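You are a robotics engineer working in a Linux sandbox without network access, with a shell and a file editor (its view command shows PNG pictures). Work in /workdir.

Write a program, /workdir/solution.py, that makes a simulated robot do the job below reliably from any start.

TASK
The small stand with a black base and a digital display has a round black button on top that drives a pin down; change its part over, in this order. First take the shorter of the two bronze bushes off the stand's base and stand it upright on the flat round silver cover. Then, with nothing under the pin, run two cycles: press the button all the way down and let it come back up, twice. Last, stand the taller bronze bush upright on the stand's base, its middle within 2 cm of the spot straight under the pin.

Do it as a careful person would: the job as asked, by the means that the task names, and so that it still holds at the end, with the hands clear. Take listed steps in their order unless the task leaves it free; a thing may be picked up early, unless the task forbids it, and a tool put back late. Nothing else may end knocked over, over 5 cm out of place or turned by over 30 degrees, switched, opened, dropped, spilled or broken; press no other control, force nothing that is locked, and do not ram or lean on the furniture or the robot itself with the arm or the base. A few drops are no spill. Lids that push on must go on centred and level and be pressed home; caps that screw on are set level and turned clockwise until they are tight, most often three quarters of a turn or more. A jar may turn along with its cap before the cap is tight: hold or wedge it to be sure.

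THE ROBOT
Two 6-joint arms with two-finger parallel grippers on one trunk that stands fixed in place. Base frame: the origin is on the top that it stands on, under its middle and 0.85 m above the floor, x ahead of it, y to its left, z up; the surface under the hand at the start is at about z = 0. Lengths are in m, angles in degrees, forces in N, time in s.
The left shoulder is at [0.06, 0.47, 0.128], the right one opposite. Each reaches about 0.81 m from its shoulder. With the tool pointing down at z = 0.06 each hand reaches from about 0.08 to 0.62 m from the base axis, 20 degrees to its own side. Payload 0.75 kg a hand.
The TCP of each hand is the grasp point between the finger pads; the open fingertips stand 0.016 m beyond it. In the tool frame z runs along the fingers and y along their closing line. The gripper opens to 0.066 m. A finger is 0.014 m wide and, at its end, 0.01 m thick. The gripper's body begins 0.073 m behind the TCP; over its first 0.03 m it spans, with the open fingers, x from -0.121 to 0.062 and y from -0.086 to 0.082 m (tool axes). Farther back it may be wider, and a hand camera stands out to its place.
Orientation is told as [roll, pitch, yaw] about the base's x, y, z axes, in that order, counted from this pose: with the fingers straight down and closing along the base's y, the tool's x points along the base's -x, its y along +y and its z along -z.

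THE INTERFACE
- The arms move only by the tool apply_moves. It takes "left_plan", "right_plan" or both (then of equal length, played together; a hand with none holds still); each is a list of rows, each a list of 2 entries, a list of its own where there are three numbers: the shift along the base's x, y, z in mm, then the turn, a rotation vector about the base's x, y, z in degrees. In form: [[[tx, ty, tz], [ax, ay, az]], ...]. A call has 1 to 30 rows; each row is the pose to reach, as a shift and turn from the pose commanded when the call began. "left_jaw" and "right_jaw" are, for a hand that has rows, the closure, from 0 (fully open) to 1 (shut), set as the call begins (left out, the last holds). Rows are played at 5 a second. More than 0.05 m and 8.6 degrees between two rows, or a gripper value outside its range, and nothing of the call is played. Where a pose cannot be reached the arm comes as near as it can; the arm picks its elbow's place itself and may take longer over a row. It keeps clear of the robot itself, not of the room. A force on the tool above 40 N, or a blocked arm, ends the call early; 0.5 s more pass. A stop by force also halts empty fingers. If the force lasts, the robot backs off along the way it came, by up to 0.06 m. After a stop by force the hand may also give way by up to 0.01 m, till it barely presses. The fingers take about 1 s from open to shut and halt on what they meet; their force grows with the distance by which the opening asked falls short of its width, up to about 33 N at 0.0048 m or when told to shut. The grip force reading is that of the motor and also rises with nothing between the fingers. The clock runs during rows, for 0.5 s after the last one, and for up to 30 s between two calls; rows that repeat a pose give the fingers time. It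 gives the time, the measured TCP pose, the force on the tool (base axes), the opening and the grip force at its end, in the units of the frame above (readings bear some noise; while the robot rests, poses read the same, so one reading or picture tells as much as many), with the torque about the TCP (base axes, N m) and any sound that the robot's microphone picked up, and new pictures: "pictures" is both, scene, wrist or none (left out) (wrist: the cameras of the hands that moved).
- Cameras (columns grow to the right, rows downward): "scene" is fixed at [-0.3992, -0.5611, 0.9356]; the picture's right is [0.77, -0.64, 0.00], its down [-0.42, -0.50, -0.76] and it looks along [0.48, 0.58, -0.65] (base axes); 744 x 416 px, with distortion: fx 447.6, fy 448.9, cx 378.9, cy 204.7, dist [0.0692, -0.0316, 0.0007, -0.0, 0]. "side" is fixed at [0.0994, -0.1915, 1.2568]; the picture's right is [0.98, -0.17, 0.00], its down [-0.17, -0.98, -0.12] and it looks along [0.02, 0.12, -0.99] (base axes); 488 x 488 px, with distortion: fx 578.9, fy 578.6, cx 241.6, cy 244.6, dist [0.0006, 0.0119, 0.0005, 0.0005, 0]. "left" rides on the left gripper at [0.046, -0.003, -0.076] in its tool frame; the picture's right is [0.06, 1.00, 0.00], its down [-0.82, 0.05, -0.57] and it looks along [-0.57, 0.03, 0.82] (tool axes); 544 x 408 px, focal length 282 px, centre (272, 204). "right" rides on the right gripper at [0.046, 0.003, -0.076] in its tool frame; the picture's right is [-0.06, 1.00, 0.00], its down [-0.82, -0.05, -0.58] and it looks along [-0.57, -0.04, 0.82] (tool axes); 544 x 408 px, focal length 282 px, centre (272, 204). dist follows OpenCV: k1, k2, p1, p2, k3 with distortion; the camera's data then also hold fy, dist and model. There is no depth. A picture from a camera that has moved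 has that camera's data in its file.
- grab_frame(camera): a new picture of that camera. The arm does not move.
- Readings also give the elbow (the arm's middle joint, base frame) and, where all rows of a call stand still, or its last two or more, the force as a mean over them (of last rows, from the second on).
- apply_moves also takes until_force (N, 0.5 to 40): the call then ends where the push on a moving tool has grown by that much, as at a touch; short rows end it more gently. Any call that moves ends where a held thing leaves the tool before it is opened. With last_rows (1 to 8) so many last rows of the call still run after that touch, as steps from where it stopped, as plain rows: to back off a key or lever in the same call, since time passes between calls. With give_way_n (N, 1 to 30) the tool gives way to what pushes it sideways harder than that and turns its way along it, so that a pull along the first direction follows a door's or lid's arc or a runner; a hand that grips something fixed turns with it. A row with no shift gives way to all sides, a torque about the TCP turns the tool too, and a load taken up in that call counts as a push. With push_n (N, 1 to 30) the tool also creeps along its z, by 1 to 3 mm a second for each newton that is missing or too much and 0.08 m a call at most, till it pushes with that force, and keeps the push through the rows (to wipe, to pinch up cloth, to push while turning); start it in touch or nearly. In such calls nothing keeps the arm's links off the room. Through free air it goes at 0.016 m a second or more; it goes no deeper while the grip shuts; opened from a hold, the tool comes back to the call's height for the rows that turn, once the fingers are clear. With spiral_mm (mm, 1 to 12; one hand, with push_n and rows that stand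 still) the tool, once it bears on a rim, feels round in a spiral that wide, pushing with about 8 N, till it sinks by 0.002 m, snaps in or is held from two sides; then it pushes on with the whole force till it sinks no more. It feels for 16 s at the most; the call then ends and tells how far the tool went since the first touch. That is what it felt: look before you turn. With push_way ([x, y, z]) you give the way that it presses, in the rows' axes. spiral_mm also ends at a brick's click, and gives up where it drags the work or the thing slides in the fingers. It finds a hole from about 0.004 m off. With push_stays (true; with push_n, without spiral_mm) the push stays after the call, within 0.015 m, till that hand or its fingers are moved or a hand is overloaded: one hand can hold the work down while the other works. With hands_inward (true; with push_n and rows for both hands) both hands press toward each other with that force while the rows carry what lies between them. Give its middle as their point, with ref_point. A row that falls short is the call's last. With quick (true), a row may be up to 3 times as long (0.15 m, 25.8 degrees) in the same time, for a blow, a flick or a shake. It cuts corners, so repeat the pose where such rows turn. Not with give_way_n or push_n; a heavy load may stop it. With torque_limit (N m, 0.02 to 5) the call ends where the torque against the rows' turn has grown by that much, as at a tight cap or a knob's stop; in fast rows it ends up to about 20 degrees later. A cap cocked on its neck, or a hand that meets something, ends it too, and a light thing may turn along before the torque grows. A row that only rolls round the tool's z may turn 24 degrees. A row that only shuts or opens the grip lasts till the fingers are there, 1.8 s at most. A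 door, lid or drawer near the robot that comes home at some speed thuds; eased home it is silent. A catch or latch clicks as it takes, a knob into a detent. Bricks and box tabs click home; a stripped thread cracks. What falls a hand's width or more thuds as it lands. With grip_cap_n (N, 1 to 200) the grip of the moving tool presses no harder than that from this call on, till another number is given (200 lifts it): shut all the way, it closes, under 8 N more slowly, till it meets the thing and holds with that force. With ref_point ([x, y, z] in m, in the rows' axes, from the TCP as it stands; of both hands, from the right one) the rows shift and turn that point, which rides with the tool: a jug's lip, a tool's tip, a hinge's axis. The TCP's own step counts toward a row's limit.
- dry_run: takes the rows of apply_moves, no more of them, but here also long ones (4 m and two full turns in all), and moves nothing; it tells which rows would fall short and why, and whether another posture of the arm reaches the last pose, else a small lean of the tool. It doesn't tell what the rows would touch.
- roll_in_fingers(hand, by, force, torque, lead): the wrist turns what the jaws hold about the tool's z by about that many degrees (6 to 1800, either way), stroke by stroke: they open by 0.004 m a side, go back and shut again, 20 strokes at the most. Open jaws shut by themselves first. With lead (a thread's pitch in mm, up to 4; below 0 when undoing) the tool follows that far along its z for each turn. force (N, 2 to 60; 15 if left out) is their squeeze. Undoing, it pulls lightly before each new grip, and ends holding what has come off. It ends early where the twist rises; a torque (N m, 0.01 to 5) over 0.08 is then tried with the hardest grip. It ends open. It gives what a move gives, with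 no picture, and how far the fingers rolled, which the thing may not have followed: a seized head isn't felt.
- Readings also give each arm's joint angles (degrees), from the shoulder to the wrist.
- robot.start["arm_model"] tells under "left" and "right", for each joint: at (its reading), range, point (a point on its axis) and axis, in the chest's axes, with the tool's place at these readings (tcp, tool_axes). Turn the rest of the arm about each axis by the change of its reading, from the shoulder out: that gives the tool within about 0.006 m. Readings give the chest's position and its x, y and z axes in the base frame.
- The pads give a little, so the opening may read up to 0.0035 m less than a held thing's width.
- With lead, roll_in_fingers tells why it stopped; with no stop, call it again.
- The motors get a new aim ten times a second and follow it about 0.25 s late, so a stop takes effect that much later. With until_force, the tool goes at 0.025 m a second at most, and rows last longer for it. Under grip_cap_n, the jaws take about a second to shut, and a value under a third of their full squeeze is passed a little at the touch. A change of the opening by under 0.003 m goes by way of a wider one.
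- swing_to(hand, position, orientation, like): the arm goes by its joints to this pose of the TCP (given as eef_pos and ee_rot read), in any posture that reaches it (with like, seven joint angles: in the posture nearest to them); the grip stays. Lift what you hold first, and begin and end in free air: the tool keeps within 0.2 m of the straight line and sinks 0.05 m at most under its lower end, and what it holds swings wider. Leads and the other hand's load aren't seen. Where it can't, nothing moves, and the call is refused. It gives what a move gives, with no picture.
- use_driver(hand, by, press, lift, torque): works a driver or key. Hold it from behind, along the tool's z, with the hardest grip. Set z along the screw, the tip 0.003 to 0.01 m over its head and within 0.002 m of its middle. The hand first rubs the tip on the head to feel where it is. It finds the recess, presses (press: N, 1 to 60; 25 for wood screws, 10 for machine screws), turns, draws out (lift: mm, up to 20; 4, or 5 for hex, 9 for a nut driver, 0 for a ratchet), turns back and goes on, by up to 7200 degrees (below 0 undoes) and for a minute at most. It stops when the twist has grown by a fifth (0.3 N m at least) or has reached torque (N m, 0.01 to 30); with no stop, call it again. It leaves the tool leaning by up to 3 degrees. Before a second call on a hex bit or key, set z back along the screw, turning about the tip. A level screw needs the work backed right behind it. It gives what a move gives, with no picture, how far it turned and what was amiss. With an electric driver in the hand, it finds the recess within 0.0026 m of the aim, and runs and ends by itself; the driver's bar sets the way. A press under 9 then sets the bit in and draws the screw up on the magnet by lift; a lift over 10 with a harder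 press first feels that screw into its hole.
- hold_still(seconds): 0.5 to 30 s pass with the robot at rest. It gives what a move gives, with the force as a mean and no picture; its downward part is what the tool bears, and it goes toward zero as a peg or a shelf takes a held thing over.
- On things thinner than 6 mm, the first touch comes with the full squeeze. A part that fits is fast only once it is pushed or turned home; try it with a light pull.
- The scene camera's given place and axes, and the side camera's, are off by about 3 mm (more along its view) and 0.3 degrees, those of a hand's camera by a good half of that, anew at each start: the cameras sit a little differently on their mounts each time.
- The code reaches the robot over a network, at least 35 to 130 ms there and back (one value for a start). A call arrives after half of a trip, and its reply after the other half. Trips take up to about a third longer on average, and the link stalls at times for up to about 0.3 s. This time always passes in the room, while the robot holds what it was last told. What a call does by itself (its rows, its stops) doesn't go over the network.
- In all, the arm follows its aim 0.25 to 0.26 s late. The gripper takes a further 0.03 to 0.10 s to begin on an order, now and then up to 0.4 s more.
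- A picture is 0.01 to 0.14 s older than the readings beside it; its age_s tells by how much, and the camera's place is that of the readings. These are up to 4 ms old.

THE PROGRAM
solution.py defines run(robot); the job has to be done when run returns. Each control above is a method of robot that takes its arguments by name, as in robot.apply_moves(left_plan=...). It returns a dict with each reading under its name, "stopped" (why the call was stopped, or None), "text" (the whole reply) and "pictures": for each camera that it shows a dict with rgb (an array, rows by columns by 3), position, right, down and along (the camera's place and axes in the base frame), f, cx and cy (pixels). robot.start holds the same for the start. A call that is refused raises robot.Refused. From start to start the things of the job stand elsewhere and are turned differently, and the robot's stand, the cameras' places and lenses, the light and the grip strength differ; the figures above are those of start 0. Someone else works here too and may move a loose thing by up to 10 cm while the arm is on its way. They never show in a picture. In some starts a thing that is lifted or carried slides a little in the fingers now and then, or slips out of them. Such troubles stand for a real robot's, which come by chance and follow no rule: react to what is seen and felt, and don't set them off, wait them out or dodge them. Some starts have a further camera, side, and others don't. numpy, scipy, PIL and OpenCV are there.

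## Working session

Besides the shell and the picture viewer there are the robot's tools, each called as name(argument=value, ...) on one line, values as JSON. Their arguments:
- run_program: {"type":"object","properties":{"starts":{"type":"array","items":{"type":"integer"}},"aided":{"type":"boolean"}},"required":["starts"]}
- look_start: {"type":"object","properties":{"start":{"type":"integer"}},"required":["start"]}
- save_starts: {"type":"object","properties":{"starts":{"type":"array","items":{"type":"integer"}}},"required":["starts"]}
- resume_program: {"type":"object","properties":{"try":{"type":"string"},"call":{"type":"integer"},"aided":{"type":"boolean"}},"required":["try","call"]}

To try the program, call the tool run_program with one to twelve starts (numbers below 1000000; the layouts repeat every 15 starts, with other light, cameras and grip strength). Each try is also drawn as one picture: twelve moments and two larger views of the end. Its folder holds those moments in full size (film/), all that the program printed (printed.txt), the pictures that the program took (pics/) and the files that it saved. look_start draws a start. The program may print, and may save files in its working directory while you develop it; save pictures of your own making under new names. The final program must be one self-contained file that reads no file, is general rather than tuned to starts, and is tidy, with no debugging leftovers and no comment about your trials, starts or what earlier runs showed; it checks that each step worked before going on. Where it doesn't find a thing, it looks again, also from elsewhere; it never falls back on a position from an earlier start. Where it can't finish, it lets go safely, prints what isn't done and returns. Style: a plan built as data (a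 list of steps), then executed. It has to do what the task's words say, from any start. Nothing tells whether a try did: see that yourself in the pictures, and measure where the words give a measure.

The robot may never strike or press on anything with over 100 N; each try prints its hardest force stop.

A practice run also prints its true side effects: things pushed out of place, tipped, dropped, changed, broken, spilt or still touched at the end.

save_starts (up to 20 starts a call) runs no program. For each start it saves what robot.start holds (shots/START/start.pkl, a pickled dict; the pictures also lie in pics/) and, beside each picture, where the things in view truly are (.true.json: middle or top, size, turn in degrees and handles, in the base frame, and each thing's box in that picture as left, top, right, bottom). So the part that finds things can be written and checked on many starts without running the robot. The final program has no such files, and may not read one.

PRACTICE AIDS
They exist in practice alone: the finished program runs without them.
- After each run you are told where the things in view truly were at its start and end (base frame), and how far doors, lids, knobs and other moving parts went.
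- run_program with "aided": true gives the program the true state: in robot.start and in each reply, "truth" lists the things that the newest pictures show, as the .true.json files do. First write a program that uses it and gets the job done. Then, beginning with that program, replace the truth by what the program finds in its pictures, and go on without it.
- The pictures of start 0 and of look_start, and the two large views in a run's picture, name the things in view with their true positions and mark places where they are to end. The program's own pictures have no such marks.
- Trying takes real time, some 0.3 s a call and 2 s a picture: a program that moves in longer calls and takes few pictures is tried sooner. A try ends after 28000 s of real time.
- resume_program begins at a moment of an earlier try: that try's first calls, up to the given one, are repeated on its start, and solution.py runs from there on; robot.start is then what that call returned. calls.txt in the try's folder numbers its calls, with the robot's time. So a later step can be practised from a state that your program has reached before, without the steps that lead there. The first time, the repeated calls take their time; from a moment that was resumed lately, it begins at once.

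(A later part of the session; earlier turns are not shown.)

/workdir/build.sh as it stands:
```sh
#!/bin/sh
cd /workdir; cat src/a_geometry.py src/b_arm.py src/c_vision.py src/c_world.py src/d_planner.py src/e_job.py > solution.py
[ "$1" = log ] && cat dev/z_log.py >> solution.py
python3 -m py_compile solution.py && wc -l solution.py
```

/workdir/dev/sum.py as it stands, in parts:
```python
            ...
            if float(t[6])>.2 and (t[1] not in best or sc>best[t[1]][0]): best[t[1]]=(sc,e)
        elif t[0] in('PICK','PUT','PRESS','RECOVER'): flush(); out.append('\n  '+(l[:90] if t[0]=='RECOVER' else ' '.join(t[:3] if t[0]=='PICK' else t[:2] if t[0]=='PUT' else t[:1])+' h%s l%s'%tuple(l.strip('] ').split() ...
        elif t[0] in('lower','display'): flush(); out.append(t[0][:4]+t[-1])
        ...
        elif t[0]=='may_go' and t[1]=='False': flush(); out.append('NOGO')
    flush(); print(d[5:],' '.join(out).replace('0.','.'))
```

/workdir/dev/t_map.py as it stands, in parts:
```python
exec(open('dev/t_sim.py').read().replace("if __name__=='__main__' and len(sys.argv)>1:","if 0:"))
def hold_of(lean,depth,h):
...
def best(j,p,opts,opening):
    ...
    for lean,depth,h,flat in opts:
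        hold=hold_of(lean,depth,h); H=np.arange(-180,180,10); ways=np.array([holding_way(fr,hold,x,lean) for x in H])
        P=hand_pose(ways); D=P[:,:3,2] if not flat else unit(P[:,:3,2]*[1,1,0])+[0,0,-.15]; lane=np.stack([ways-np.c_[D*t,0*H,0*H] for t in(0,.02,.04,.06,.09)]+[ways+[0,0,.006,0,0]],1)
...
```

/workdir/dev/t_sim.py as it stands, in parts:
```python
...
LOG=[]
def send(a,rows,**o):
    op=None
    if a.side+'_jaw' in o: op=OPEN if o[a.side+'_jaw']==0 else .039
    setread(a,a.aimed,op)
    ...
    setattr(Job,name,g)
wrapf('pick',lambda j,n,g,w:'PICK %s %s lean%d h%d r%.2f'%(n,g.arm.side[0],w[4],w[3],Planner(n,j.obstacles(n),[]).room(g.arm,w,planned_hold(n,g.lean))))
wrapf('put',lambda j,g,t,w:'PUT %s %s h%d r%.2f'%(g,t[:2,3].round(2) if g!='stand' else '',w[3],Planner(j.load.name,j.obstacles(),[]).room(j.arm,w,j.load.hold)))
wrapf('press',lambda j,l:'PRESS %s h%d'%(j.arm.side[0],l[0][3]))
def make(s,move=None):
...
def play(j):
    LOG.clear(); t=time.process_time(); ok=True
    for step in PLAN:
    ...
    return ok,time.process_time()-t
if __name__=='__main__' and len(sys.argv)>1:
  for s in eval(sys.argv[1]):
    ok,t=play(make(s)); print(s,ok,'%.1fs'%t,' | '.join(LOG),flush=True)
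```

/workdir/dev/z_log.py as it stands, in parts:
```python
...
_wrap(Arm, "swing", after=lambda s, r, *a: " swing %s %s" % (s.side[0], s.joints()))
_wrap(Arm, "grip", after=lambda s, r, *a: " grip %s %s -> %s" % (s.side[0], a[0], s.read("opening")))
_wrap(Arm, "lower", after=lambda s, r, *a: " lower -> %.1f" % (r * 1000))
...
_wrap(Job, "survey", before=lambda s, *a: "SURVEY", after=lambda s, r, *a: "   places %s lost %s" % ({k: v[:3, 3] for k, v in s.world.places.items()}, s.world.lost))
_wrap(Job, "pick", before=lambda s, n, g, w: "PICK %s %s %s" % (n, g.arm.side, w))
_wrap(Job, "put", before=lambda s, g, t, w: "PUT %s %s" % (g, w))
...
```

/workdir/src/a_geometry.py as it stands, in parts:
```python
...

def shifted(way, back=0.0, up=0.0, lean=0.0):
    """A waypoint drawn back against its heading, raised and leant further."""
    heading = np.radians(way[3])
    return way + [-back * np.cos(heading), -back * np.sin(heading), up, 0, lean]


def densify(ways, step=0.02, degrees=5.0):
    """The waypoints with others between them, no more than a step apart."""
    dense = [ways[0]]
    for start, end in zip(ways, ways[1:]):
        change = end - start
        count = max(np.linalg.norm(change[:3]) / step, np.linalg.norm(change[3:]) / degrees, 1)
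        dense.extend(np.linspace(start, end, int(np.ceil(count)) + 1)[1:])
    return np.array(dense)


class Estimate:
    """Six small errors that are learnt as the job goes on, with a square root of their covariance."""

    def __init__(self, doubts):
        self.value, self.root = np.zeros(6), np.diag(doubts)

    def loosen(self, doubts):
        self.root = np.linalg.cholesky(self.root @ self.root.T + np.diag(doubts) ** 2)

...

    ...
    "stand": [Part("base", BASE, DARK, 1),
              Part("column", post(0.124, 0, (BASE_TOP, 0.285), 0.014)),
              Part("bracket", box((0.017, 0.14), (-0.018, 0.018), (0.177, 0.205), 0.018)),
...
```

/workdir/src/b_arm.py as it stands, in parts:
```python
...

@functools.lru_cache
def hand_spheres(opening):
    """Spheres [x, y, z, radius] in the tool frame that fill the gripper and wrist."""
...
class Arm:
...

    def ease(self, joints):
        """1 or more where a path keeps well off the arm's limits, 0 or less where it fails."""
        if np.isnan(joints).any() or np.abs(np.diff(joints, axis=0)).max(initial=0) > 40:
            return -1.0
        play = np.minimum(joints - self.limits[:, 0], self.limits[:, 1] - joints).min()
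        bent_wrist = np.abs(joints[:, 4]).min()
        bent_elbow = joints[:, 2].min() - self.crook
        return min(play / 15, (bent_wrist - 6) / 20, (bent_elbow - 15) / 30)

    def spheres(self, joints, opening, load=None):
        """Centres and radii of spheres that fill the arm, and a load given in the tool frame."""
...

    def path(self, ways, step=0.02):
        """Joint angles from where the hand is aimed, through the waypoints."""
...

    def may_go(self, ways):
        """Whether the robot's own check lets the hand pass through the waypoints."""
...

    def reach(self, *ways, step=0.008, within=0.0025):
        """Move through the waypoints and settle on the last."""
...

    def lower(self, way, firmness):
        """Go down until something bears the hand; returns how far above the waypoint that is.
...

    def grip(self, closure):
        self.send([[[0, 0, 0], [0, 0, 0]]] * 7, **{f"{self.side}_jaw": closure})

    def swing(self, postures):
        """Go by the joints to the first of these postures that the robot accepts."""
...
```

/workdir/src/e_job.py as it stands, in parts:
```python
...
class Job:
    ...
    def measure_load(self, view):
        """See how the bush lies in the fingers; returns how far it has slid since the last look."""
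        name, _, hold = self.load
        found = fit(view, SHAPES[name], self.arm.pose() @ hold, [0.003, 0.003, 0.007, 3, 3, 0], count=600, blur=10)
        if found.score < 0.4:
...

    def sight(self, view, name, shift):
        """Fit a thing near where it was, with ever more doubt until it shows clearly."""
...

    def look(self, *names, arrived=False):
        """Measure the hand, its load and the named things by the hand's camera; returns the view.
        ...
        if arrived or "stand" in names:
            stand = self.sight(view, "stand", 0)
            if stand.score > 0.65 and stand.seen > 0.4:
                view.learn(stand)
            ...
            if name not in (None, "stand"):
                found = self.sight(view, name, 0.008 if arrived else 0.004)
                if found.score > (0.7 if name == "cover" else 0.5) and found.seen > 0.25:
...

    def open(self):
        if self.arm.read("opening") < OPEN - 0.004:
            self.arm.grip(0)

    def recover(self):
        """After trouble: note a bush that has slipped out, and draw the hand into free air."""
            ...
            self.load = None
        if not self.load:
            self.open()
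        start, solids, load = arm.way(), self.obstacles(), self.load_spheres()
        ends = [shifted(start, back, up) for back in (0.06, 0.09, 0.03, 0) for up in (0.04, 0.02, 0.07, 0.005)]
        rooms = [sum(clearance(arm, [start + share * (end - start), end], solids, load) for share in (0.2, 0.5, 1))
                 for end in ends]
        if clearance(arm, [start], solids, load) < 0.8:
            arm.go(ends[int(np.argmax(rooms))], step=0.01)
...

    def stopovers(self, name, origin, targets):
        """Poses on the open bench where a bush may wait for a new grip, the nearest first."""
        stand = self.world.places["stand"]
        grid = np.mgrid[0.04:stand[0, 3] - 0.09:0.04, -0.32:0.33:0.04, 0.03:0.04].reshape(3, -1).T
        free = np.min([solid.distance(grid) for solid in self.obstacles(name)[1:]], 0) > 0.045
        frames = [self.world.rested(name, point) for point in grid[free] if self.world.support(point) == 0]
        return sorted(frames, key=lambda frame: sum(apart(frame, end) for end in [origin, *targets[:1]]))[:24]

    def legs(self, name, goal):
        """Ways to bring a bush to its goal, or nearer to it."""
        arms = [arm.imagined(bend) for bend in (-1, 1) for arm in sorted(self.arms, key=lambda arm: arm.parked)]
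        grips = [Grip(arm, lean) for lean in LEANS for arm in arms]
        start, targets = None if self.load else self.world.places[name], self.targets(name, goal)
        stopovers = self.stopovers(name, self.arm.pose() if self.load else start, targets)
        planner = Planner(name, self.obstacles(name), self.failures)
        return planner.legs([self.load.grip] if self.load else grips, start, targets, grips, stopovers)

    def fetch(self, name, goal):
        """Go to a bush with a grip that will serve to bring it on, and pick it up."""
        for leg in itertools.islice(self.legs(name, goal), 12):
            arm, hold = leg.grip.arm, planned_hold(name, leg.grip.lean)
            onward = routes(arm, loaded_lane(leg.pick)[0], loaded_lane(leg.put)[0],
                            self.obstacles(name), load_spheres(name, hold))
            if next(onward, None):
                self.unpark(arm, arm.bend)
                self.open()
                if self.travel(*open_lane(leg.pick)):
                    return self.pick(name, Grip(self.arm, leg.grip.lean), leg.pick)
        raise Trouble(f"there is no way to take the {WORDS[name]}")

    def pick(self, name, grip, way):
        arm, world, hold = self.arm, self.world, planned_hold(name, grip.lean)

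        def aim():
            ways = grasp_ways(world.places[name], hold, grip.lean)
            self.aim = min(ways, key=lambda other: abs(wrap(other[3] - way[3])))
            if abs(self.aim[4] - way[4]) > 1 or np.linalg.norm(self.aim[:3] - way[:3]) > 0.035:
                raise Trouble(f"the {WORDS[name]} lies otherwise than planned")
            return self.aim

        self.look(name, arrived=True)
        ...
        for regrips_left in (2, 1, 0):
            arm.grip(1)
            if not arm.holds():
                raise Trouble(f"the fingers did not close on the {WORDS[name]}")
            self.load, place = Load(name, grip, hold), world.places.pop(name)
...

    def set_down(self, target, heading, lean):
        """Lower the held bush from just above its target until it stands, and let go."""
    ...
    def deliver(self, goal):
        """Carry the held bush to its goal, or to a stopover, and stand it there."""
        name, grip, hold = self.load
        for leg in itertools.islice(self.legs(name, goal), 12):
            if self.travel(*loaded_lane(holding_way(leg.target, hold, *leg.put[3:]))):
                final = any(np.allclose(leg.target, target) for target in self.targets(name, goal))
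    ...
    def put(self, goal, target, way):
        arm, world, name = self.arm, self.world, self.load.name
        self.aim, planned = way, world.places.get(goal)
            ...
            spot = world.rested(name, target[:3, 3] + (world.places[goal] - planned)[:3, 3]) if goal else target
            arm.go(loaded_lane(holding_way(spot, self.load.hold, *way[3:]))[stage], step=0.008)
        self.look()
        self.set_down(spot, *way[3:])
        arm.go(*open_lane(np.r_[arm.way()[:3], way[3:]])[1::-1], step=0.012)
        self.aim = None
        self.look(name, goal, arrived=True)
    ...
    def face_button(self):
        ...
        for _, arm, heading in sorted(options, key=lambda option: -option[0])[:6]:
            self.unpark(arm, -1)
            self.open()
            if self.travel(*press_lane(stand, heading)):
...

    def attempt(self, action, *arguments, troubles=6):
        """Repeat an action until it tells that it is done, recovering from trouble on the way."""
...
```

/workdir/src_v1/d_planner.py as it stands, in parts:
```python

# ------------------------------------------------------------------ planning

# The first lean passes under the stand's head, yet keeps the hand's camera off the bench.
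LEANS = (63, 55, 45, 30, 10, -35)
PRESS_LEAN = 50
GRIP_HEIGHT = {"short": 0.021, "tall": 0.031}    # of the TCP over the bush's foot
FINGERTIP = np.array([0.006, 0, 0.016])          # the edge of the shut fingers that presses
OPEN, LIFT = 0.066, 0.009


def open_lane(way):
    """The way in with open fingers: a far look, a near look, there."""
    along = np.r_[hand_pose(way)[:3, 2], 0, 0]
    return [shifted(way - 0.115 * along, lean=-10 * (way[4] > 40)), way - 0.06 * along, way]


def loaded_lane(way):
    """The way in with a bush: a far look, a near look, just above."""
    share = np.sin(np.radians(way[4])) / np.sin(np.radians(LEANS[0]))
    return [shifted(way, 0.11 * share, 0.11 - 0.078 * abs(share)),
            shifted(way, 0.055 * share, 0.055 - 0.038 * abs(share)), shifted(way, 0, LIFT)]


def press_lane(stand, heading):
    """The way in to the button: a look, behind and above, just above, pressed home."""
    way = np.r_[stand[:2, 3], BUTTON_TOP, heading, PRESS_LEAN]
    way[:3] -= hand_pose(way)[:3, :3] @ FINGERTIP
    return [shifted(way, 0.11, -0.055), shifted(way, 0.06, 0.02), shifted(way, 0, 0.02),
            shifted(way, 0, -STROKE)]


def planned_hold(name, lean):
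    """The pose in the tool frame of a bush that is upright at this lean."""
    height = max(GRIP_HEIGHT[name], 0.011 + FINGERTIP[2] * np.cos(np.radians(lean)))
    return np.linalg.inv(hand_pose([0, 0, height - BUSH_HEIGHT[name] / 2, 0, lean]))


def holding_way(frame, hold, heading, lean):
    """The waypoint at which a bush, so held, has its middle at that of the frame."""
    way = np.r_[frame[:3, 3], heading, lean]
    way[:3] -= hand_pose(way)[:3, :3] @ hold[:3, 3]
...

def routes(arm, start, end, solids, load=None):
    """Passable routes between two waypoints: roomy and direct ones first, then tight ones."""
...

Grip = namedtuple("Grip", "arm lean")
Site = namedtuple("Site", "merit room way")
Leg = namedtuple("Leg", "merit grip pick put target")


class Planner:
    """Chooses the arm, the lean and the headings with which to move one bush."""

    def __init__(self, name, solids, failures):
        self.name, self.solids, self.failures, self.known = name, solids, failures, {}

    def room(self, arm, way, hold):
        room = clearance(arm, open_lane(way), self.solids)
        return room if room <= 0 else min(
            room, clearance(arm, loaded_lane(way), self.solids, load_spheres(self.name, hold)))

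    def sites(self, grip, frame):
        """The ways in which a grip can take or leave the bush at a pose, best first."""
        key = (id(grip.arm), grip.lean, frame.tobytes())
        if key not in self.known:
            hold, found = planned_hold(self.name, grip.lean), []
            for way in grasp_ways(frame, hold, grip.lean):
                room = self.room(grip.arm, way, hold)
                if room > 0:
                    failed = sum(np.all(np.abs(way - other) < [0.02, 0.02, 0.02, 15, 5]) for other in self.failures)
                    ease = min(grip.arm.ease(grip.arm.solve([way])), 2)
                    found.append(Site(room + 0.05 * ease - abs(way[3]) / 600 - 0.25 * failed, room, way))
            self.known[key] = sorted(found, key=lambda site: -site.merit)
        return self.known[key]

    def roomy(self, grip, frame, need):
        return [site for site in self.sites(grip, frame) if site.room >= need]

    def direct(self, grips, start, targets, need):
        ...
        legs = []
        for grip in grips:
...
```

```bash
cd /workdir; export OMP_NUM_THREADS=1; sed -i 's/H=np.arange(-180,180,10)/H=np.arange(-180,180,5)/' dev/t_map.py
O='[(l,.011,.029,0) for l in (71,69,66,62,58,54,50,45,40,35,30,20,10,-10,-20,-30,-40)]'
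(python3 dev/t_map.py 9 "$O" .050 > /tmp/s1.txt; python3 dev/t_map.py 13 "$O" .050 >> /tmp/s1.txt) & (python3 dev/t_map.py 0 "$O" .050 > /tmp/s2.txt); wait; cat /tmp/s1.txt /tmp/s2.txt
```

```text
start 9 0.05
  90                   4  40/-60 l+1    5  58/-45 r+1    6  58/-55 r+1                   17  71/60  r-1 
  72  14  35/-60 l+1    7  40/-65 l+1    6  50/-60 r+1    4  71/85  r-1    8  71/75  r-1   20  69/70  r-1 
  54  18  35/-65 l+1   12  40/-60 r+1    6  40/-75 l-1    9  71/95  r-1   18  69/100 r-1   24  66/105 r-1 
  36  15 -30/120 r+1    8 -30/110 r+1    5  62/-50 l-1    8  71/100 r-1   19  69/110 r-1   24  66/105 r-1 
  18  14 -30/120 r+1   10  54/-50 l-1    8  71/-20 r-1   10  71/15  r-1   18  69/110 r-1   24  66/120 r-1 
  -0  18  58/-15 r-1   18  62/-25 r-1   17  69/-25 r-1   18  71/-25 r-1   21  69/75  r-1   24  66/110 r-1 
 -18  24  54/-10 r-1   24  58/-15 r-1   24  66/-15 r-1   24  69/0   r-1   24  69/0   r-1   24  69/50  r-1 
 -36  24  69/15  r-1   24  69/0   r-1   24  69/0   r-1   24  69/15  r-1   24  69/15  r-1   24  69/55  r-1 
start 13 0.05
  90                   9  35/-110l-1    7  40/-75 l-1   -1  45/-75 l-1                   17  71/60  r-1 
  72   3  30/-110l-1    9  35/-110l-1   11  35/-90 l-1    8  40/-85 l-1    8  71/75  r-1   20  69/70  r-1 
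  54   3  30/-110l-1    9  35/-70 l-1   11  35/-90 l-1    9  71/95  r-1   18  69/100 r-1   24  66/105 r-1 
  36   3  30/-60 l+1    3  30/-65 l-1    1  71/110 r-1    8  71/100 r-1   19  69/110 r-1   24  66/105 r-1 
  18   2 -30/130 l+1    2  71/-5  r-1    5  71/-10 r-1   10  71/15  r-1   18  69/110 r-1   24  66/120 r-1 
  -0   3  71/15  r-1    8  66/0   r-1   11  66/-15 r-1   14  71/0   r-1   21  69/75  r-1   24  66/110 r-1 
 -18   6  71/30  r-1   11  71/20  r-1   19  54/-15 r-1   23  58/-10 r-1   24  69/5   r-1   24  69/50  r-1 
 -36   8  30/-130l-1   14  71/40  r-1   24 -40/155 l-1   24  69/15  r-1   24  69/15  r-1   24  69/20  r-1 
start 0 0.05
  90                  16  40/-70 l-1   11  45/-70 l-1    4  50/-70 l-1                   17  71/60  r-1 
  72  22  35/-90 l-1   16  40/-70 l-1   13  40/-90 l-1    9  45/-80 l-1    8  71/75  r-1   20  69/70  r-1 
  54  19  35/-75 l-1   16  40/-80 l-1   13  40/-90 l-1   11  45/-100l-1   18  69/100 r-1   24  66/105 r-1 
  36  15 -30/115 l+1   12 -30/60  l-1    5  62/-50 l-1    8  71/100 r-1   19  69/110 r-1   24  66/105 r-1 
  18  14 -40/140 l-1   11  54/-50 l-1    8  71/-20 r-1   10  71/15  r-1   18  69/110 r-1   24  66/120 r-1 
  -0  18  58/-15 r-1   18  58/-30 l-1   17  69/-25 l-1   18  71/-25 r-1   21  69/75  r-1   24  66/110 r-1 
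 -18  24  54/-10 r-1   24  62/-15 r-1   24  66/-15 r-1   24  69/0   r-1   24  69/0   r-1   24  69/50  r-1 
 -36  24  69/15  r-1   24  69/15  r-1   24  69/20  r-1   24  69/20  r-1   24  69/0   r-1   24  69/20  r-1 
```

```bash
cd /workdir; export OMP_NUM_THREADS=1; cp -r src src_v2; python3 - <<'E'
def sub(path, pairs):
    s=open(path).read()
    for a,b in pairs:
        if isinstance(a,tuple):
            i=s.index(a[0]); j=s.index(a[1],i); s=s[:i]+b+s[j:]
        else:
            assert s.count(a)>=1,(path,a); s=s.replace(a,b)
    open(path,'w').write(s)
sub('src/a_geometry.py',[(("def shifted(","class Estimate"),'''def shifted(way, back=0.0, up=0.0, lean=0.0):
    """Waypoints drawn back against their heading, raised and leant further."""
    x, y, z, heading, leaning = np.moveaxis(way, -1, 0)
    angle = np.radians(heading)
    return np.stack([x - back * np.cos(angle), y - back * np.sin(angle), z + up, heading, leaning + lean], -1)


def withdrawn(way, distance):
    """Waypoints drawn back along the fingers."""
    lean = np.radians(way[..., 4])
    return shifted(way, distance * np.sin(lean), distance * np.cos(lean))


def densify(ways, step=0.02, degrees=5.0):
    """The waypoints with others between them, no more than a step apart."""
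    dense = [ways[0]]
    for start, end in zip(ways, ways[1:]):
        shift, swing = (np.linalg.norm(part, axis=-1).max() for part in np.split(end - start, [3], -1))
        dense.extend(np.linspace(start, end, int(np.ceil(max(shift / step, swing / degrees, 1))) + 1)[1:])
    return np.array(dense)


'''),
('post(0.124, 0, (BASE_TOP, 0.285), 0.014))','post(0.124, 0, (BASE_TOP, 0.285), 0.014, 0.018))')])
sub('src/b_arm.py',[
("@functools.lru_cache\ndef hand_spheres","OPEN = 0.066\n\n\n@functools.lru_cache\ndef hand_spheres"),
(("    def ease(","    def spheres("),'''    def ease(self, joints):
        """1 or more where a path keeps well off the arm's limits, 0 or less where it fails."""
        play = np.minimum(joints - self.limits[:, 0], self.limits[:, 1] - joints).min(-1)
        bent_wrist, bent_elbow = np.abs(joints[..., 4]), joints[..., 2] - self.crook
        ease = np.min([play / 15, (bent_wrist - 6) / 20, (bent_elbow - 15) / 30], (0, 1))
        jumps = np.abs(np.diff(joints, axis=0)).max((0, -1), initial=0) > 40
        return np.where(np.isnan(ease) | jumps, -1.0, ease)

'''),
(("    def path(","    def may_go("),'''    def through(self, ways, step):
        """Waypoints a step apart, from where the hand is aimed through the given ones."""
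        start = self.way()
        start[3] = ways[0][3] + wrap(start[3] - ways[0][3])
        return densify([start, *ways], step, min(4.5, 300 * step))

    def path(self, ways, step=0.02):
        """Joint angles from where the hand is aimed, through the waypoints."""
        path = self.solve(self.through(ways, step))
        if np.isnan(path).any() or np.abs(path[0] - self.aimed).max() > 60:
            raise Trouble(f"the {self.side} hand cannot reach that far")
        levelling = np.linspace(self.aimed, path[0], int(np.abs(path[0] - self.aimed).max() / 2) + 1)
        return np.vstack([levelling[1:], path[1:]])

'''),
(("    def reach(","    def lower("),'''    def creep(self, way):
        """Go to a waypoint in steps too short to build up force, and settle there."""
        for step in self.through([way], 0.01)[1:]:
            miss = np.linalg.norm(self.go(step, step=0.01))
            if miss > 0.006:
                miss = np.linalg.norm(self.go(step))
            if miss > 0.006:
                raise Trouble(f"something is in the way of the {self.side} hand")
        for _ in range(2):
            if miss > 0.002:
                miss = np.linalg.norm(self.go(way))

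'''),
(("    def grip(","    def swing("),'''    def set_jaws(self, opening):
        if abs(self.read("opening") - opening) > 0.003:
            self.send([[[0, 0, 0], [0, 0, 0]]] * 7, **{f"{self.side}_jaw": 1 - opening / OPEN})

''')])
s=open('src/d_planner.py').read()
routes=s[s.index("def routes("):s.index("Grip = namedtuple")]
open('src/d_planner.py','w').write('''

# ------------------------------------------------------------------ planning

# Ways to hold a bush: how wide the fingers come in, how far beyond the TCP its axis lies, how high
# over its foot they grip, the hand's leans, and the degrees between the headings that are tried.
Style = namedtuple("Style", "opening depth height leans spacing")
# The first lean passes under the stand's head, yet keeps the hand's camera off the bench.
FIRM = Style(OPEN, 0.0, {"short": 0.021, "tall": 0.031}, (63, 55, 45, 30, 10, -35), 10)
# A pinch with the fingertips is for tight corners.
PINCH = Style(0.051, 0.009, {"short": 0.028, "tall": 0.031}, (70, 66, 62, 55, 48, 40, 33, -10, -20, -30, -40), 5)
PRESS_LEAN = 50
FINGERTIP = np.array([0.006, 0, 0.016])          # the edge of the shut fingers that presses
LEAST_ROOM = 0.15


class Grip(namedtuple("Grip", "arm name style lean")):
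    """An arm's grip on a bush, which is upright when the hand has this lean."""

    def hold(self):
        """The pose of the bush in the tool frame."""
        tips = (FINGERTIP[2] - self.style.depth) * np.cos(np.radians(self.lean))
        height = max(self.style.height[self.name], 0.011 + tips) - BUSH_HEIGHT[self.name] / 2
        return pose([0, 0, self.style.depth]) @ np.linalg.inv(hand_pose([0, 0, height, 0, self.lean]))

    def ways(self, frame):
        """The waypoints at which the hand would have this grip on a bush in this pose."""
        if tilt(frame) < 45:
            return holding_way(frame, self.hold(), np.arange(-180, 180, self.style.spacing), self.lean)
        axis = np.degrees(np.arctan2(frame[1, 2], frame[0, 2]))
        return holding_way(frame, self.hold(), wrap(axis + np.array([0, 180])), self.lean - np.copysign(90, self.lean))

    def open_lane(self, way):
        """The way in with open fingers: a far look, a near look, there."""
        return [shifted(withdrawn(way, 0.115), lean=-10 * (way[..., 4] > 40)), withdrawn(way, 0.06), way]

    def loaded_lane(self, way):
        """The way in with the bush: a far look, a near look, just above."""
        if self.style is PINCH:
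            return [withdrawn(way, distance) for distance in (0.115, 0.06, 0.02)]
        share = np.sin(np.radians(way[..., 4])) / np.sin(np.radians(FIRM.leans[0]))
        return [shifted(way, 0.11 * share, 0.11 - 0.078 * abs(share)),
                shifted(way, 0.055 * share, 0.055 - 0.038 * abs(share)), shifted(way, 0, 0.01)]

    def room(self, way, solids):
        """The clearance of both lanes."""
        return np.minimum(clearance(self.arm, self.open_lane(way), solids, opening=self.style.opening),
                          clearance(self.arm, self.loaded_lane(way), solids, load_spheres(self.name, self.hold())))


def press_lane(stand, heading):
    """The way in to the button: a look, behind and above, just above, pressed home."""
    way = holding_way(stand @ pose([0, 0, BUTTON_TOP]), pose(FINGERTIP), heading, PRESS_LEAN)
    return [shifted(way, 0.11, -0.055), shifted(way, 0.06, 0.02), shifted(way, 0, 0.02),
            shifted(way, 0, -STROKE)]


def holding_way(frame, hold, heading, lean):
    """The waypoints at which the hand brings the origin of the hold to that of the frame."""
    way = np.stack(np.broadcast_arrays(*frame[:3, 3], heading, lean), -1)
    way[..., :3] -= hand_pose(way)[..., :3, :3] @ hold[:3, 3]
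    return way


def load_spheres(name, hold):
    """Spheres along the rims of a held bush."""
    ring = (BUSH_RADIUS - 0.004) * turn(2, np.arange(0, 360, 45))[..., 0]
    rims = np.vstack([ring + [0, 0, end * (BUSH_HEIGHT[name] / 2 - 0.007)] for end in (-1, 1)])
    return np.c_[carry(hold, rims), np.full(len(rims), 0.003)]


def clearance(arm, ways, solids, load=None, opening=OPEN):
    """The least share of its margin that a path leaves to any solid or joint limit, up to 1.

    Each waypoint may be an array of them, for as many paths.
    """
    joints = arm.solve(densify(ways))
    least = np.minimum(arm.ease(joints), 1.0)
    centres, radii = arm.spheres(np.nan_to_num(joints), opening if load is None else 2 * BUSH_RADIUS, load)
    for solid in solids:
        if np.any(least > 0):
            least = np.minimum(least, (solid.distance(centres) - radii).min((0, -1)) / solid.margin)
    return least


'''+routes+'''Site = namedtuple("Site", "merit room way")
Leg = namedtuple("Leg", "merit grip pick put target")


class Planner:
    """Chooses the grip and the headings with which to move one bush."""

    def __init__(self, solids, failures):
        self.solids, self.failures, self.known = solids, failures, {}

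    def sites(self, grip, frame):
        """The ways in which a grip can take or leave the bush at a pose."""
        arm, ways = grip.arm, grip.ways(frame)
        ways = ways[arm.ease(arm.solve([ways])) >= LEAST_ROOM]
        ways = ways[clearance(arm, [ways], self.solids, opening=grip.style.opening) >= LEAST_ROOM]
        for way, room in zip(ways, grip.room(ways, self.solids) if len(ways) else []):
            failed = sum(np.all(np.abs(way - other) < [0.02, 0.02, 0.02, 15, 5]) for other in self.failures)
            ease = min(arm.ease(arm.solve([way])), 2)
            yield Site(room + 0.05 * ease - abs(way[3]) / 600 - 0.25 * failed, room, way)

    def roomy(self, grip, frame, need):
        """The best few of those that leave the room needed."""
        key = (id(grip), frame.tobytes())
        if key not in self.known:
            self.known[key] = sorted(self.sites(grip, frame), key=lambda site: -site.merit)
        return [site for site in self.known[key] if site.room >= need][:3]

    def direct(self, grips, start, targets, need):
        """Legs from the start to one of the targets, best first; with no start the bush is held."""
        legs = []
        for grip in grips:
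            picks = [Site(1, 1, None)] if start is None else self.roomy(grip, start, need)
            for index, target in enumerate(targets if picks else []):
                puts = self.roomy(grip, target, need)
                cost = 0.15 * (index > 0) + 0.1 * (grip.arm.parked + (grip.arm.bend > 0) + (grip.lean < 20))
                legs += [Leg(min(pick.merit, put.merit + 0.2) + 0.1 * (pick.merit + put.merit) - cost,
                             grip, pick.way, put.way, target) for pick in picks for put in puts]
                if puts and puts[0].room > 0.7:
                    break
            if any(leg.merit > 0.95 for leg in legs):
                break
        return sorted(legs, key=lambda leg: -leg.merit)

    def legs(self, grips, start, targets, onward_grips, stopovers):
        """Legs toward the targets: direct ones, else to a stopover from which another grip goes on.

        Pinches and tight places are tried only after firm grips with room to spare.
        """
        onward = [grip for grip in onward_grips
                  if grip.style is FIRM and any(self.roomy(grip, target, 0.4) for target in targets[:2])]
        for pinches, need in ((False, 0.5), (True, 0.5), (True, 0.3), (True, LEAST_ROOM)):
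            allowed = [grip for grip in grips if pinches or grip.style is FIRM]
            if start is not None:
                allowed = [grip for grip in allowed if self.roomy(grip, start, need)]
            yield from self.direct(allowed, start, targets, need)[:6]
            for stopover in stopovers if allowed else []:
                if not targets or any(self.roomy(grip, stopover, 0.7) for grip in onward):
                    yield from self.direct(allowed, start, [stopover], need)[:2]
''')
sub('src/e_job.py',[
(("    def sight(","    def look("),'''    def sight(self, view, name, doubts):
        """Fit a thing near where it was, with ever more doubt about it and the hand till it shows clearly."""
        held = [SHAPES[self.load.name][0].solid.moved(self.arm.pose() @ self.load.hold)] if self.load else []
        place, blockers, sightings = self.world.places[name], self.world.solids([name]) + held, []

        def merit(sighting):
            return sighting.score * (sighting.seen > 0.25) - 0.05 * max(np.linalg.norm(sighting.step) - 2.5, 0)

        for shift, looseness in doubts:
            doubt = level_doubt(shift, 2000 * min(shift, 0.015) * (tilt(place) > 45))
            sightings.append(fit(view, SHAPES[name], place, doubt, looseness, blockers, 1500, 10))
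            if merit(sightings[-1]) > 0.78 or (name == "stand" and sightings[-1].seen < 0.3):
                break
        if name != "stand" and max(map(merit, sightings)) < 0.65:
            sightings += self.world.search(name, view, blockers)
        return max(enumerate(sightings), key=lambda entry: merit(entry[1]) - 0.04 * min(entry[0], 2))[1]

'''),
('stand = self.sight(view, "stand", 0)','stand = self.sight(view, "stand", [(0, 1), (0, 1.7), (0, 2.8)])'),
('if stand.score > 0.65 and','if stand.score > 0.62 and'),
('self.sight(view, name, 0.008 if arrived else 0.004)','self.sight(view, name, [(0.008 if arrived else 0.004, 1), (0.015, 1.7), (0.04, 1)])'),
(("    def open(self)","    def recover("),''),
(("        if not self.load:\n            self.open()","        rooms = [sum"),'''        if not self.load:
            arm.set_jaws(max(arm.read("opening"), PINCH.opening))
        arm.offsets.loosen(Arm.DRIFT)
        start, solids, load = arm.way(), self.obstacles(), self.load_spheres()
        ends = [withdrawn(start, 0.09)] + [shifted(start, np.copysign(back, start[4]), up)
                                           for back in (0.06, 0.09, 0.03, 0) for up in (0.04, 0.02, 0.07, 0.005)]
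'''),
(("    def stopovers(","    def set_down("),'''    def stopovers(self, name, origin, targets):
        """Poses on the bench or the stand's base where a bush may wait for a new grip, the nearest first."""
        stand = self.world.places["stand"]
        grid = np.mgrid[0.04:stand[0, 3] - 0.09:0.04, -0.36:0.37:0.04, 0.03:0.04].reshape(3, -1).T
        free = np.min([solid.distance(grid) for solid in self.obstacles(name)[1:]], 0) > 0.045
        points = [*grid[free], *carry(stand, np.array([(-0.04, -0.05, 0), (-0.04, 0, 0), (-0.04, 0.05, 0)]))]
        frames = [self.world.rested(name, point) for point in points]
        return sorted(frames, key=lambda frame: sum(apart(frame, end) for end in [origin, *targets[:1]]))[:32]

    def legs(self, name, goal):
        """Ways to bring a bush to its goal, or nearer to it."""
        arms = [arm.imagined(bend) for bend in (-1, 1) for arm in sorted(self.arms, key=lambda arm: arm.parked)]
        grips = [Grip(arm, name, style, lean) for style in (FIRM, PINCH) for lean in style.leans for arm in arms]
        start, targets = None if self.load else self.world.places[name], self.targets(name, goal)
        stopovers = self.stopovers(name, self.arm.pose() if self.load else start, targets)
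        planner = Planner(self.obstacles(name), self.failures)
        return planner.legs([self.load.grip] if self.load else grips, start, targets, grips, stopovers)

    def fetch(self, name, goal):
        """Go to a bush with a grip that will serve to bring it on, and pick it up."""
        for _, grip, pick, put, _ in itertools.islice(self.legs(name, goal), 16):
            onward = routes(grip.arm, grip.loaded_lane(pick)[0], grip.loaded_lane(put)[0],
                            self.obstacles(name), load_spheres(name, grip.hold()))
            if next(onward, None):
                self.unpark(grip.arm, grip.arm.bend)
                self.arm.set_jaws(OPEN)
                if self.travel(*grip.open_lane(pick)):
                    return self.pick(grip._replace(arm=self.arm), pick)
        raise Trouble(f"there is no way to take the {WORDS[name]}")

    def pick(self, grip, way):
        (arm, name, style, _), world = grip, self.world
        planned_room = grip.room(way, self.obstacles(name))

        def aim(arrived=False):
            self.look(name, arrived=arrived)
            fresh = min(grip.ways(world.places[name]), key=lambda other: abs(wrap(other[3] - way[3])))
            if abs(fresh[4] - way[4]) > 1 or np.linalg.norm(fresh[:3] - way[:3]) > 0.035:
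                raise Trouble(f"the {WORDS[name]} lies otherwise than planned")
            if grip.room(fresh, self.obstacles(name)) < min(0.4, planned_room - 0.12):
                raise Trouble(f"there is no room to take the {WORDS[name]} this way")
            self.aim = fresh
            return fresh

        near = grip.open_lane(aim(arrived=True))[1]
        arm.set_jaws(style.opening)
        arm.go(near, step=0.008)
        arm.creep(withdrawn(aim(), 0.01))
        self.placed.discard(name)
        for may_regrip in (style is FIRM, style is FIRM, False):
            arm.creep(aim())
            arm.set_jaws(0)
            if not arm.holds():
                raise Trouble(f"the fingers did not close on the {WORDS[name]}")
            self.load, place = Load(name, grip, grip.hold()), world.places.pop(name)
            arm.go(grip.loaded_lane(self.aim)[2], step=0.004)
            if self.measure_load(self.hand_view()) < 0.007 or not may_regrip:
                break
            print(f"the {WORDS[name]} slid in the fingers; gripping it anew")
            self.set_down(place, *self.aim[3:])
        arm.go(*grip.loaded_lane(self.aim)[1::-1], step=0.012)
        self.aim = None

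'''),
("        name, _, hold = self.load\n        if abs(self.arm.lower","        name, grip, hold = self.load\n        if abs(self.arm.lower"),
("        self.arm.grip(0)\n","        self.arm.set_jaws(grip.style.opening)\n"),
("self.travel(*loaded_lane(","self.travel(*grip.loaded_lane("),
("itertools.islice(self.legs(name, goal), 12)","itertools.islice(self.legs(name, goal), 16)"),
("arm, world, name = self.arm, self.world, self.load.name","arm, world, (name, grip, _) = self.arm, self.world, self.load"),
("arm.go(loaded_lane(","arm.go(grip.loaded_lane("),
("        arm.go(*open_lane(np.r_[arm.way()[:3], way[3:]])[1::-1], step=0.012)\n","        arm.go(*grip.open_lane(np.r_[arm.way()[:3], way[3:]])[1::-1], step=0.012)\n        arm.set_jaws(OPEN)\n"),
("            self.unpark(arm, -1)\n            self.open()","            self.unpark(arm, -1)\n            self.arm.set_jaws(OPEN)"),
("        arm.grip(1)\n        arm.go(behind)\n        arm.reach(above)","        arm.set_jaws(0)\n        arm.go(behind, above, step=0.012)\n        arm.creep(above)"),
("        self.open()\n","        arm.set_jaws(OPEN)\n"),
("troubles=6","troubles=8"),
])
sub('dev/t_sim.py',[
("op=OPEN if o[a.side+'_jaw']==0 else .039","op=max(OPEN*(1-o[a.side+'_jaw']),.039)"),
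(("wrapf('pick'","wrapf('press'"),'''ROOM=[]
def _r(x): ROOM.append(float(x)); return x
wrapf('pick',lambda j,g,w:'PICK%s %s %s lean%d h%d r%.2f'%('*'*(g.style is PINCH),g.name,g.arm.side[0],w[4],w[3],_r(g.room(w,j.obstacles(g.name)))))
wrapf('put',lambda j,g,t,w:'PUT %s %s h%d r%.2f'%(g,t[:2,3].round(2) if g!='stand' else '',w[3],_r(j.load.grip.room(w,j.obstacles()))))
'''),("LOG.clear();","LOG.clear(); ROOM.clear();"),("print(s,ok,'%.1fs'%t,' | '.join(LOG),flush=True)","print(s,ok,'%.1fs'%t,' | '.join(l for l in LOG if l[:2] not in('sw','PR')),flush=True)")])
sub('dev/z_log.py',[('_wrap(Arm, "grip"','_wrap(Arm, "set_jaws"'),('lambda s, n, g, w: "PICK %s %s %s" % (n, g.arm.side, w)','lambda s, g, w: "PICK %s %s%s r%.2f %s" % (g.name, g.arm.side, "*" * (g.style is PINCH), g.room(w, s.obstacles(g.name)), w)')])
sub('dev/sum.py',[("t[:3] if t[0]=='PICK'","t[:4] if t[0]=='PICK'"),(".replace('0.','.')",".replace(' 0.',' .').replace('st0.','st.').replace('sh0.','sh.').replace('ta0.','ta.').replace('co0.','co.')")])
E
grep -n "reach(\|\.open()\|\.grip(\|LIFT\|LEANS" src/*; (python3 dev/t_sim.py "range(0,15,2)" > /tmp/s1.txt 2>&1 & python3 dev/t_sim.py "range(1,15,2)" >/tmp/s2.txt 2>&1; wait); cat /tmp/s1.txt /tmp/s2.txt
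```

```text
0 True 11.9s PICK short r lean63 h0 r0.79 | PUT cover [ 0.04 -0.18] h20 r0.79 | PICK tall l lean10 h-100 r1.00 | PUT None [0.2 0. ] h60 r0.81 | PICK tall r lean63 h60 r0.88 | PUT stand  h0 r0.85
2 True 10.0s PICK short r lean63 h0 r0.79 | PUT cover [ 0.09 -0.24] h0 r0.79 | PICK tall r lean63 h30 r1.00 | PUT stand  h0 r0.85
4 True 10.5s PICK short r lean63 h0 r0.79 | PUT cover [ 0.16 -0.21] h0 r0.79 | PICK tall r lean63 h60 r1.00 | PUT stand  h0 r0.85
6 True 35.3s PICK short l lean63 h0 r0.79 | PUT None [0.29 0.07] h0 r0.79 | PICK short l lean45 h0 r0.68 | PUT cover [0.15 0.03] h-50 r0.68 | PICK tall l lean63 h-20 r1.00 | PUT stand  h0 r0.85
8 True 11.2s PICK short r lean63 h0 r0.79 | PUT cover [ 0.04 -0.25] h20 r0.79 | PICK tall r lean63 h130 r0.94 | PUT stand  h0 r0.85
10 True 10.9s PICK short r lean63 h0 r0.79 | PUT cover [ 0.07 -0.27] h10 r0.79 | PICK tall r lean63 h60 r1.00 | PUT stand  h0 r0.85
12 True 15.2s PICK short r lean63 h0 r0.79 | PUT cover [ 0.06 -0.16] h10 r0.79 | PICK tall l lean63 h-180 r1.00 | PUT stand  h-20 r0.58
14 True 16.0s PICK short r lean63 h0 r0.79 | PUT cover [ 0.11 -0.22] h0 r0.79 | PICK* tall r lean66 h40 r0.82 | PUT stand  h0 r0.87
1 True 7.8s PICK short r lean63 h0 r0.79 | PUT cover [ 0.15 -0.28] h0 r0.79 | PICK tall r lean63 h30 r1.00 | PUT stand  h0 r0.85
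3 True 11.2s PICK short r lean63 h0 r0.79 | PUT cover [ 0.12 -0.17] h0 r0.79 | PICK tall l lean63 h-20 r1.00 | PUT stand  h0 r0.85
5 True 10.3s PICK short r lean63 h0 r0.79 | PUT cover [ 0.05 -0.24] h20 r0.79 | PICK tall r lean63 h100 r1.00 | PUT stand  h0 r0.85
7 True 14.2s PICK short r lean63 h0 r0.79 | PUT cover [ 0.09 -0.18] h10 r0.79 | PICK tall r lean63 h110 r1.00 | PUT stand  h0 r0.85
9 True 15.2s PICK short r lean63 h0 r0.79 | PUT cover [ 0.09 -0.19] h10 r0.79 | PICK tall r lean45 h50 r0.93 | PUT None [ 0.29 -0.17] h0 r0.79 | PICK tall r lean63 h0 r1.00 | PUT stand  h0 r0.85
11 True 12.3s PICK short r lean63 h0 r0.79 | PUT cover [ 0.07 -0.29] h0 r0.63 | PICK tall r lean63 h100 r1.00 | PUT stand  h0 r0.85
13 True 11.8s PICK short r lean63 h0 r0.79 | PUT cover [ 0.11 -0.13] h10 r0.79 | PICK tall l lean63 h0 r0.97 | PUT stand  h0 r0.85
```

```bash
cd /workdir; export OMP_NUM_THREADS=1; cat > dev/t_mc.py <<'E'
exec(open('dev/t_sim.py').read().replace("if __name__=='__main__' and len(sys.argv)>1:","if 0:"))
import io,contextlib
what=sys.argv[1]; lying=len(sys.argv)>3
for seed in eval(sys.argv[2]):
    rng=np.random.default_rng(seed); s=seed%15; j=make(s); W=j.world
    if what=='tall': W.places['short']=W.rested('short',W.places['cover'][:3,3]); j.placed={'short'}; j.goals={'short':'cover'}
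    P=W.places[what]; R=.07 if what=='cover' else .0195 if not lying else .03
    while True:
        a=rng.uniform(0,6.283); p=P[:3,3]+rng.uniform(.05 if not lying else 0,.1)*np.r_[np.cos(a),np.sin(a),0]
        ringp=p+(R+.003)*turn(2,np.arange(0,360,20))[...,0]; ringp[:,2]=W.support(p)+.005
        if all(W.support(q)==W.support(P[:3,3]) or what=='cover' for q in ringp) and min(x.distance(ringp).min() for x in j.obstacles(what)[1:])>.001 and p[0]-R>-.08 and min(x.distance(p) for x in j.obstacles(what)[1:])>0: break
    W.places[what]=pose(p) if not lying else W.rested(what,p,rng.uniform(0,180))
    LOG.clear(); ROOM.clear(); t=time.process_time(); step=PLAN[3 if what=='tall' else 0]; buf=io.StringIO()
    with contextlib.redirect_stdout(buf): ok=j.attempt(step.action,*step.arguments,troubles=2)
    d=p-W.places['stand'][:3,3]*(what=='short')
    print(seed,s,'OK' if ok else 'FAIL','%.0fs'%(time.process_time()-t),(d[:2]*1000).round(),'min %.2f'%min(ROOM,default=0),'|',' '.join(l.replace('PICK','').replace(what+' ','').replace('lean','').replace('PUT ','>').replace('0.','.') for l in LOG if l[:2]=='PI' or l[:8]=='PUT None'),buf.getvalue().split('\n')[0],flush=True)
E
(timeout 570 python3 dev/t_mc.py short "range(0,40,2)" > /tmp/s1.txt 2>&1 & timeout 570 python3 dev/t_mc.py short "range(1,40,2)" >/tmp/s2.txt 2>&1; wait); cat /tmp/s1.txt /tmp/s2.txt
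```

```text
0 0 OK 13s [46. 13.] min 0.63 | * r 66 h100 r.63 
2 2 OK 8s [ 18. -50.] min 0.70 |  r 63 h30 r.70 
4 4 FAIL 42s [ 68. -26.] min 0.00 |  Trouble: there is no way to take the shorter bush
6 6 OK 12s [78. -6.] min 0.33 | * r 70 h65 r.33 
8 8 FAIL 51s [ 45. -51.] min 0.00 |  Trouble: there is no way to take the shorter bush
10 10 FAIL 38s [ 55. -16.] min 0.00 |  Trouble: there is no way to take the shorter bush
12 12 OK 15s [19. 55.] min 0.79 |  l 63 h-30 r.79 
14 14 OK 9s [ -4. -53.] min 0.79 |  r 63 h0 r.79 
16 1 OK 9s [53. 38.] min 0.79 |  r 63 h-60 r.79 
18 3 OK 10s [-13.  53.] min 0.77 |  r 63 h10 r.77 
20 5 OK 27s [52. 53.] min 0.61 | * l 48 h-40 r.61 >None [ .16 -.12] h-50 r.64  r 55 h10 r.97 
22 7 OK 16s [-43.  45.] min 0.79 |  r 63 h20 r.79 
24 9 FAIL 35s [ 35. -39.] min 0.00 |  Trouble: there is no way to take the shorter bush
26 11 FAIL 39s [75. 35.] min 0.00 |  Trouble: there is no way to take the shorter bush
28 13 OK 10s [  2. -51.] min 0.79 |  r 63 h10 r.79 
30 0 OK 10s [64. 44.] min 0.52 | * l 40 h-120 r.52 
32 2 OK 7s [ 79. -17.] min 0.52 |  r 63 h60 r.52 
34 4 FAIL 38s [ 68. -44.] min 0.00 |  Trouble: there is no way to take the shorter bush
36 6 OK 16s [ 52. -43.] min 0.69 |  r 55 h80 r.69 
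38 8 FAIL 48s [ 44. -21.] min 0.00 |  Trouble: there is no way to take the shorter bush
1 1 OK 8s [44. 52.] min 0.77 |  r 63 h-40 r.77 
3 3 FAIL 31s [50. 32.] min 0.00 |  Trouble: there is no way to take the shorter bush
5 5 OK 11s [62. 23.] min 0.56 | * l 48 h-80 r.56 
7 7 FAIL 8s [87. -3.] min 0.00 |  Trouble: there is no way to take the shorter bush
9 9 FAIL 47s [ 41. -47.] min 0.00 |  Trouble: there is no way to take the shorter bush
11 11 OK 31s [49. 54.] min 0.57 | * l 33 h-85 r.57 >None [ .16 -.2 ] h-80 r.84  r 55 h0 r.81 
13 13 FAIL 43s [83. 45.] min 0.00 |  Trouble: there is no way to take the shorter bush
15 0 OK 13s [-32.  43.] min 0.79 |  r 63 h10 r.79 
17 2 FAIL 37s [ 30. -48.] min 0.00 |  Trouble: there is no way to take the shorter bush
19 4 OK 7s [-11.  52.] min 0.79 |  r 63 h0 r.79 
21 6 OK 17s [-17. -53.] min 0.69 |  r 55 h0 r.69 
23 8 OK 8s [35. 40.] min 0.79 |  l 63 h-80 r.79 
25 10 OK 7s [24. 42.] min 0.68 |  r 63 h-40 r.68 
27 12 OK 9s [45. 46.] min 0.79 |  l 63 h-80 r.79 
29 14 OK 9s [69. 23.] min 0.29 | * r 55 h-60 r.29 
31 1 FAIL 41s [ 41. -31.] min 0.00 |  Trouble: there is no way to take the shorter bush
33 3 FAIL 41s [ 50. -34.] min 0.00 |  Trouble: there is no way to take the shorter bush
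35 5 FAIL 43s [ 86. -39.] min 0.00 |  Trouble: there is no way to take the shorter bush
37 7 OK 10s [74. 36.] min 0.79 |  l 63 h-70 r.79 
39 9 OK 16s [40. 49.] min 0.39 | * r -30 h120 r.39 
```

```bash
cd /workdir; export OMP_NUM_THREADS=1; cat > /tmp/dbg.py <<'E'
exec(open('dev/t_sim.py').read().replace("if __name__=='__main__' and len(sys.argv)>1:","if 0:"))
for s,d in ((8,(.045,-.051)),(9,(.035,-.039))):
    j=make(s); W=j.world; W.places['short']=W.rested('short',W.places['stand'][:3,3]+[*d,0])
    for m,g,pick,put,t in itertools.islice(j.legs('short','cover'),4):
        a,b=g.loaded_lane(pick)[0],g.loaded_lane(put)[0]
        r=next(routes(g.arm,a,b,j.obstacles('short'),load_spheres('short',g.hold())),None)
        r0=next(routes(g.arm,g.arm.way(),g.open_lane(pick)[0],j.obstacles()),None)
        print('%.2f'%m,g.arm.side,g.arm.bend,g.lean,pick[3],put[3],r is not None,r0 is not None,g.arm.solve([a,b]).round(),g.arm.aimed.round())
print(j.arms[0].limits.T)
E
python3 /tmp/dbg.py
```

```text
0.69 right -1 55 80.0 0.0 False False [[   6.   -0.  134. -108.  -56.   56.]
 [ 142.   17.  118.  150.  -93.  -26.]] [101. -28. 112. 106. -83. -98.]
0.69 right -1 55 80.0 10.0 False False [[   6.   -0.  134. -108.  -56.   56.]
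 [ 148.   13.  125.  147.  -89.  -27.]] [101. -28. 112. 106. -83. -98.]
0.69 right -1 55 80.0 20.0 False False [[   6.   -0.  134. -108.  -56.   56.]
 [ 154.    8.  132.  144.  -86.  -27.]] [101. -28. 112. 106. -83. -98.]
0.69 right -1 55 70.0 0.0 False False [[ 10.  -7. 143. -99. -46.  58.]
 [142.  17. 118. 150. -93. -26.]] [101. -28. 112. 106. -83. -98.]
0.75 right -1 63 50.0 10.0 True False [[ 18. -20. 164. -54. -35.  33.]
 [137.  20. 121. 135. -89. -30.]] [101. -28. 112. 106. -83. -98.]
0.75 right -1 63 50.0 20.0 True False [[ 18. -20. 164. -54. -35.  33.]
 [143.  15. 130. 131. -84. -29.]] [101. -28. 112. 106. -83. -98.]
0.74 right -1 63 50.0 30.0 True False [[ 18. -20. 164. -54. -35.  33.]
 [148.  10. 140. 127. -80. -27.]] [101. -28. 112. 106. -83. -98.]
0.70 right -1 55 80.0 0.0 False False [[   0.   -2.  137. -111.  -60.   54.]
 [ 130.   19.  115.  141.  -89.  -34.]] [101. -28. 112. 106. -83. -98.]
[[-175. -104.    2. -175. -105. -175.]
 [ 175.   70.  178.  175.  126.  175.]]
```

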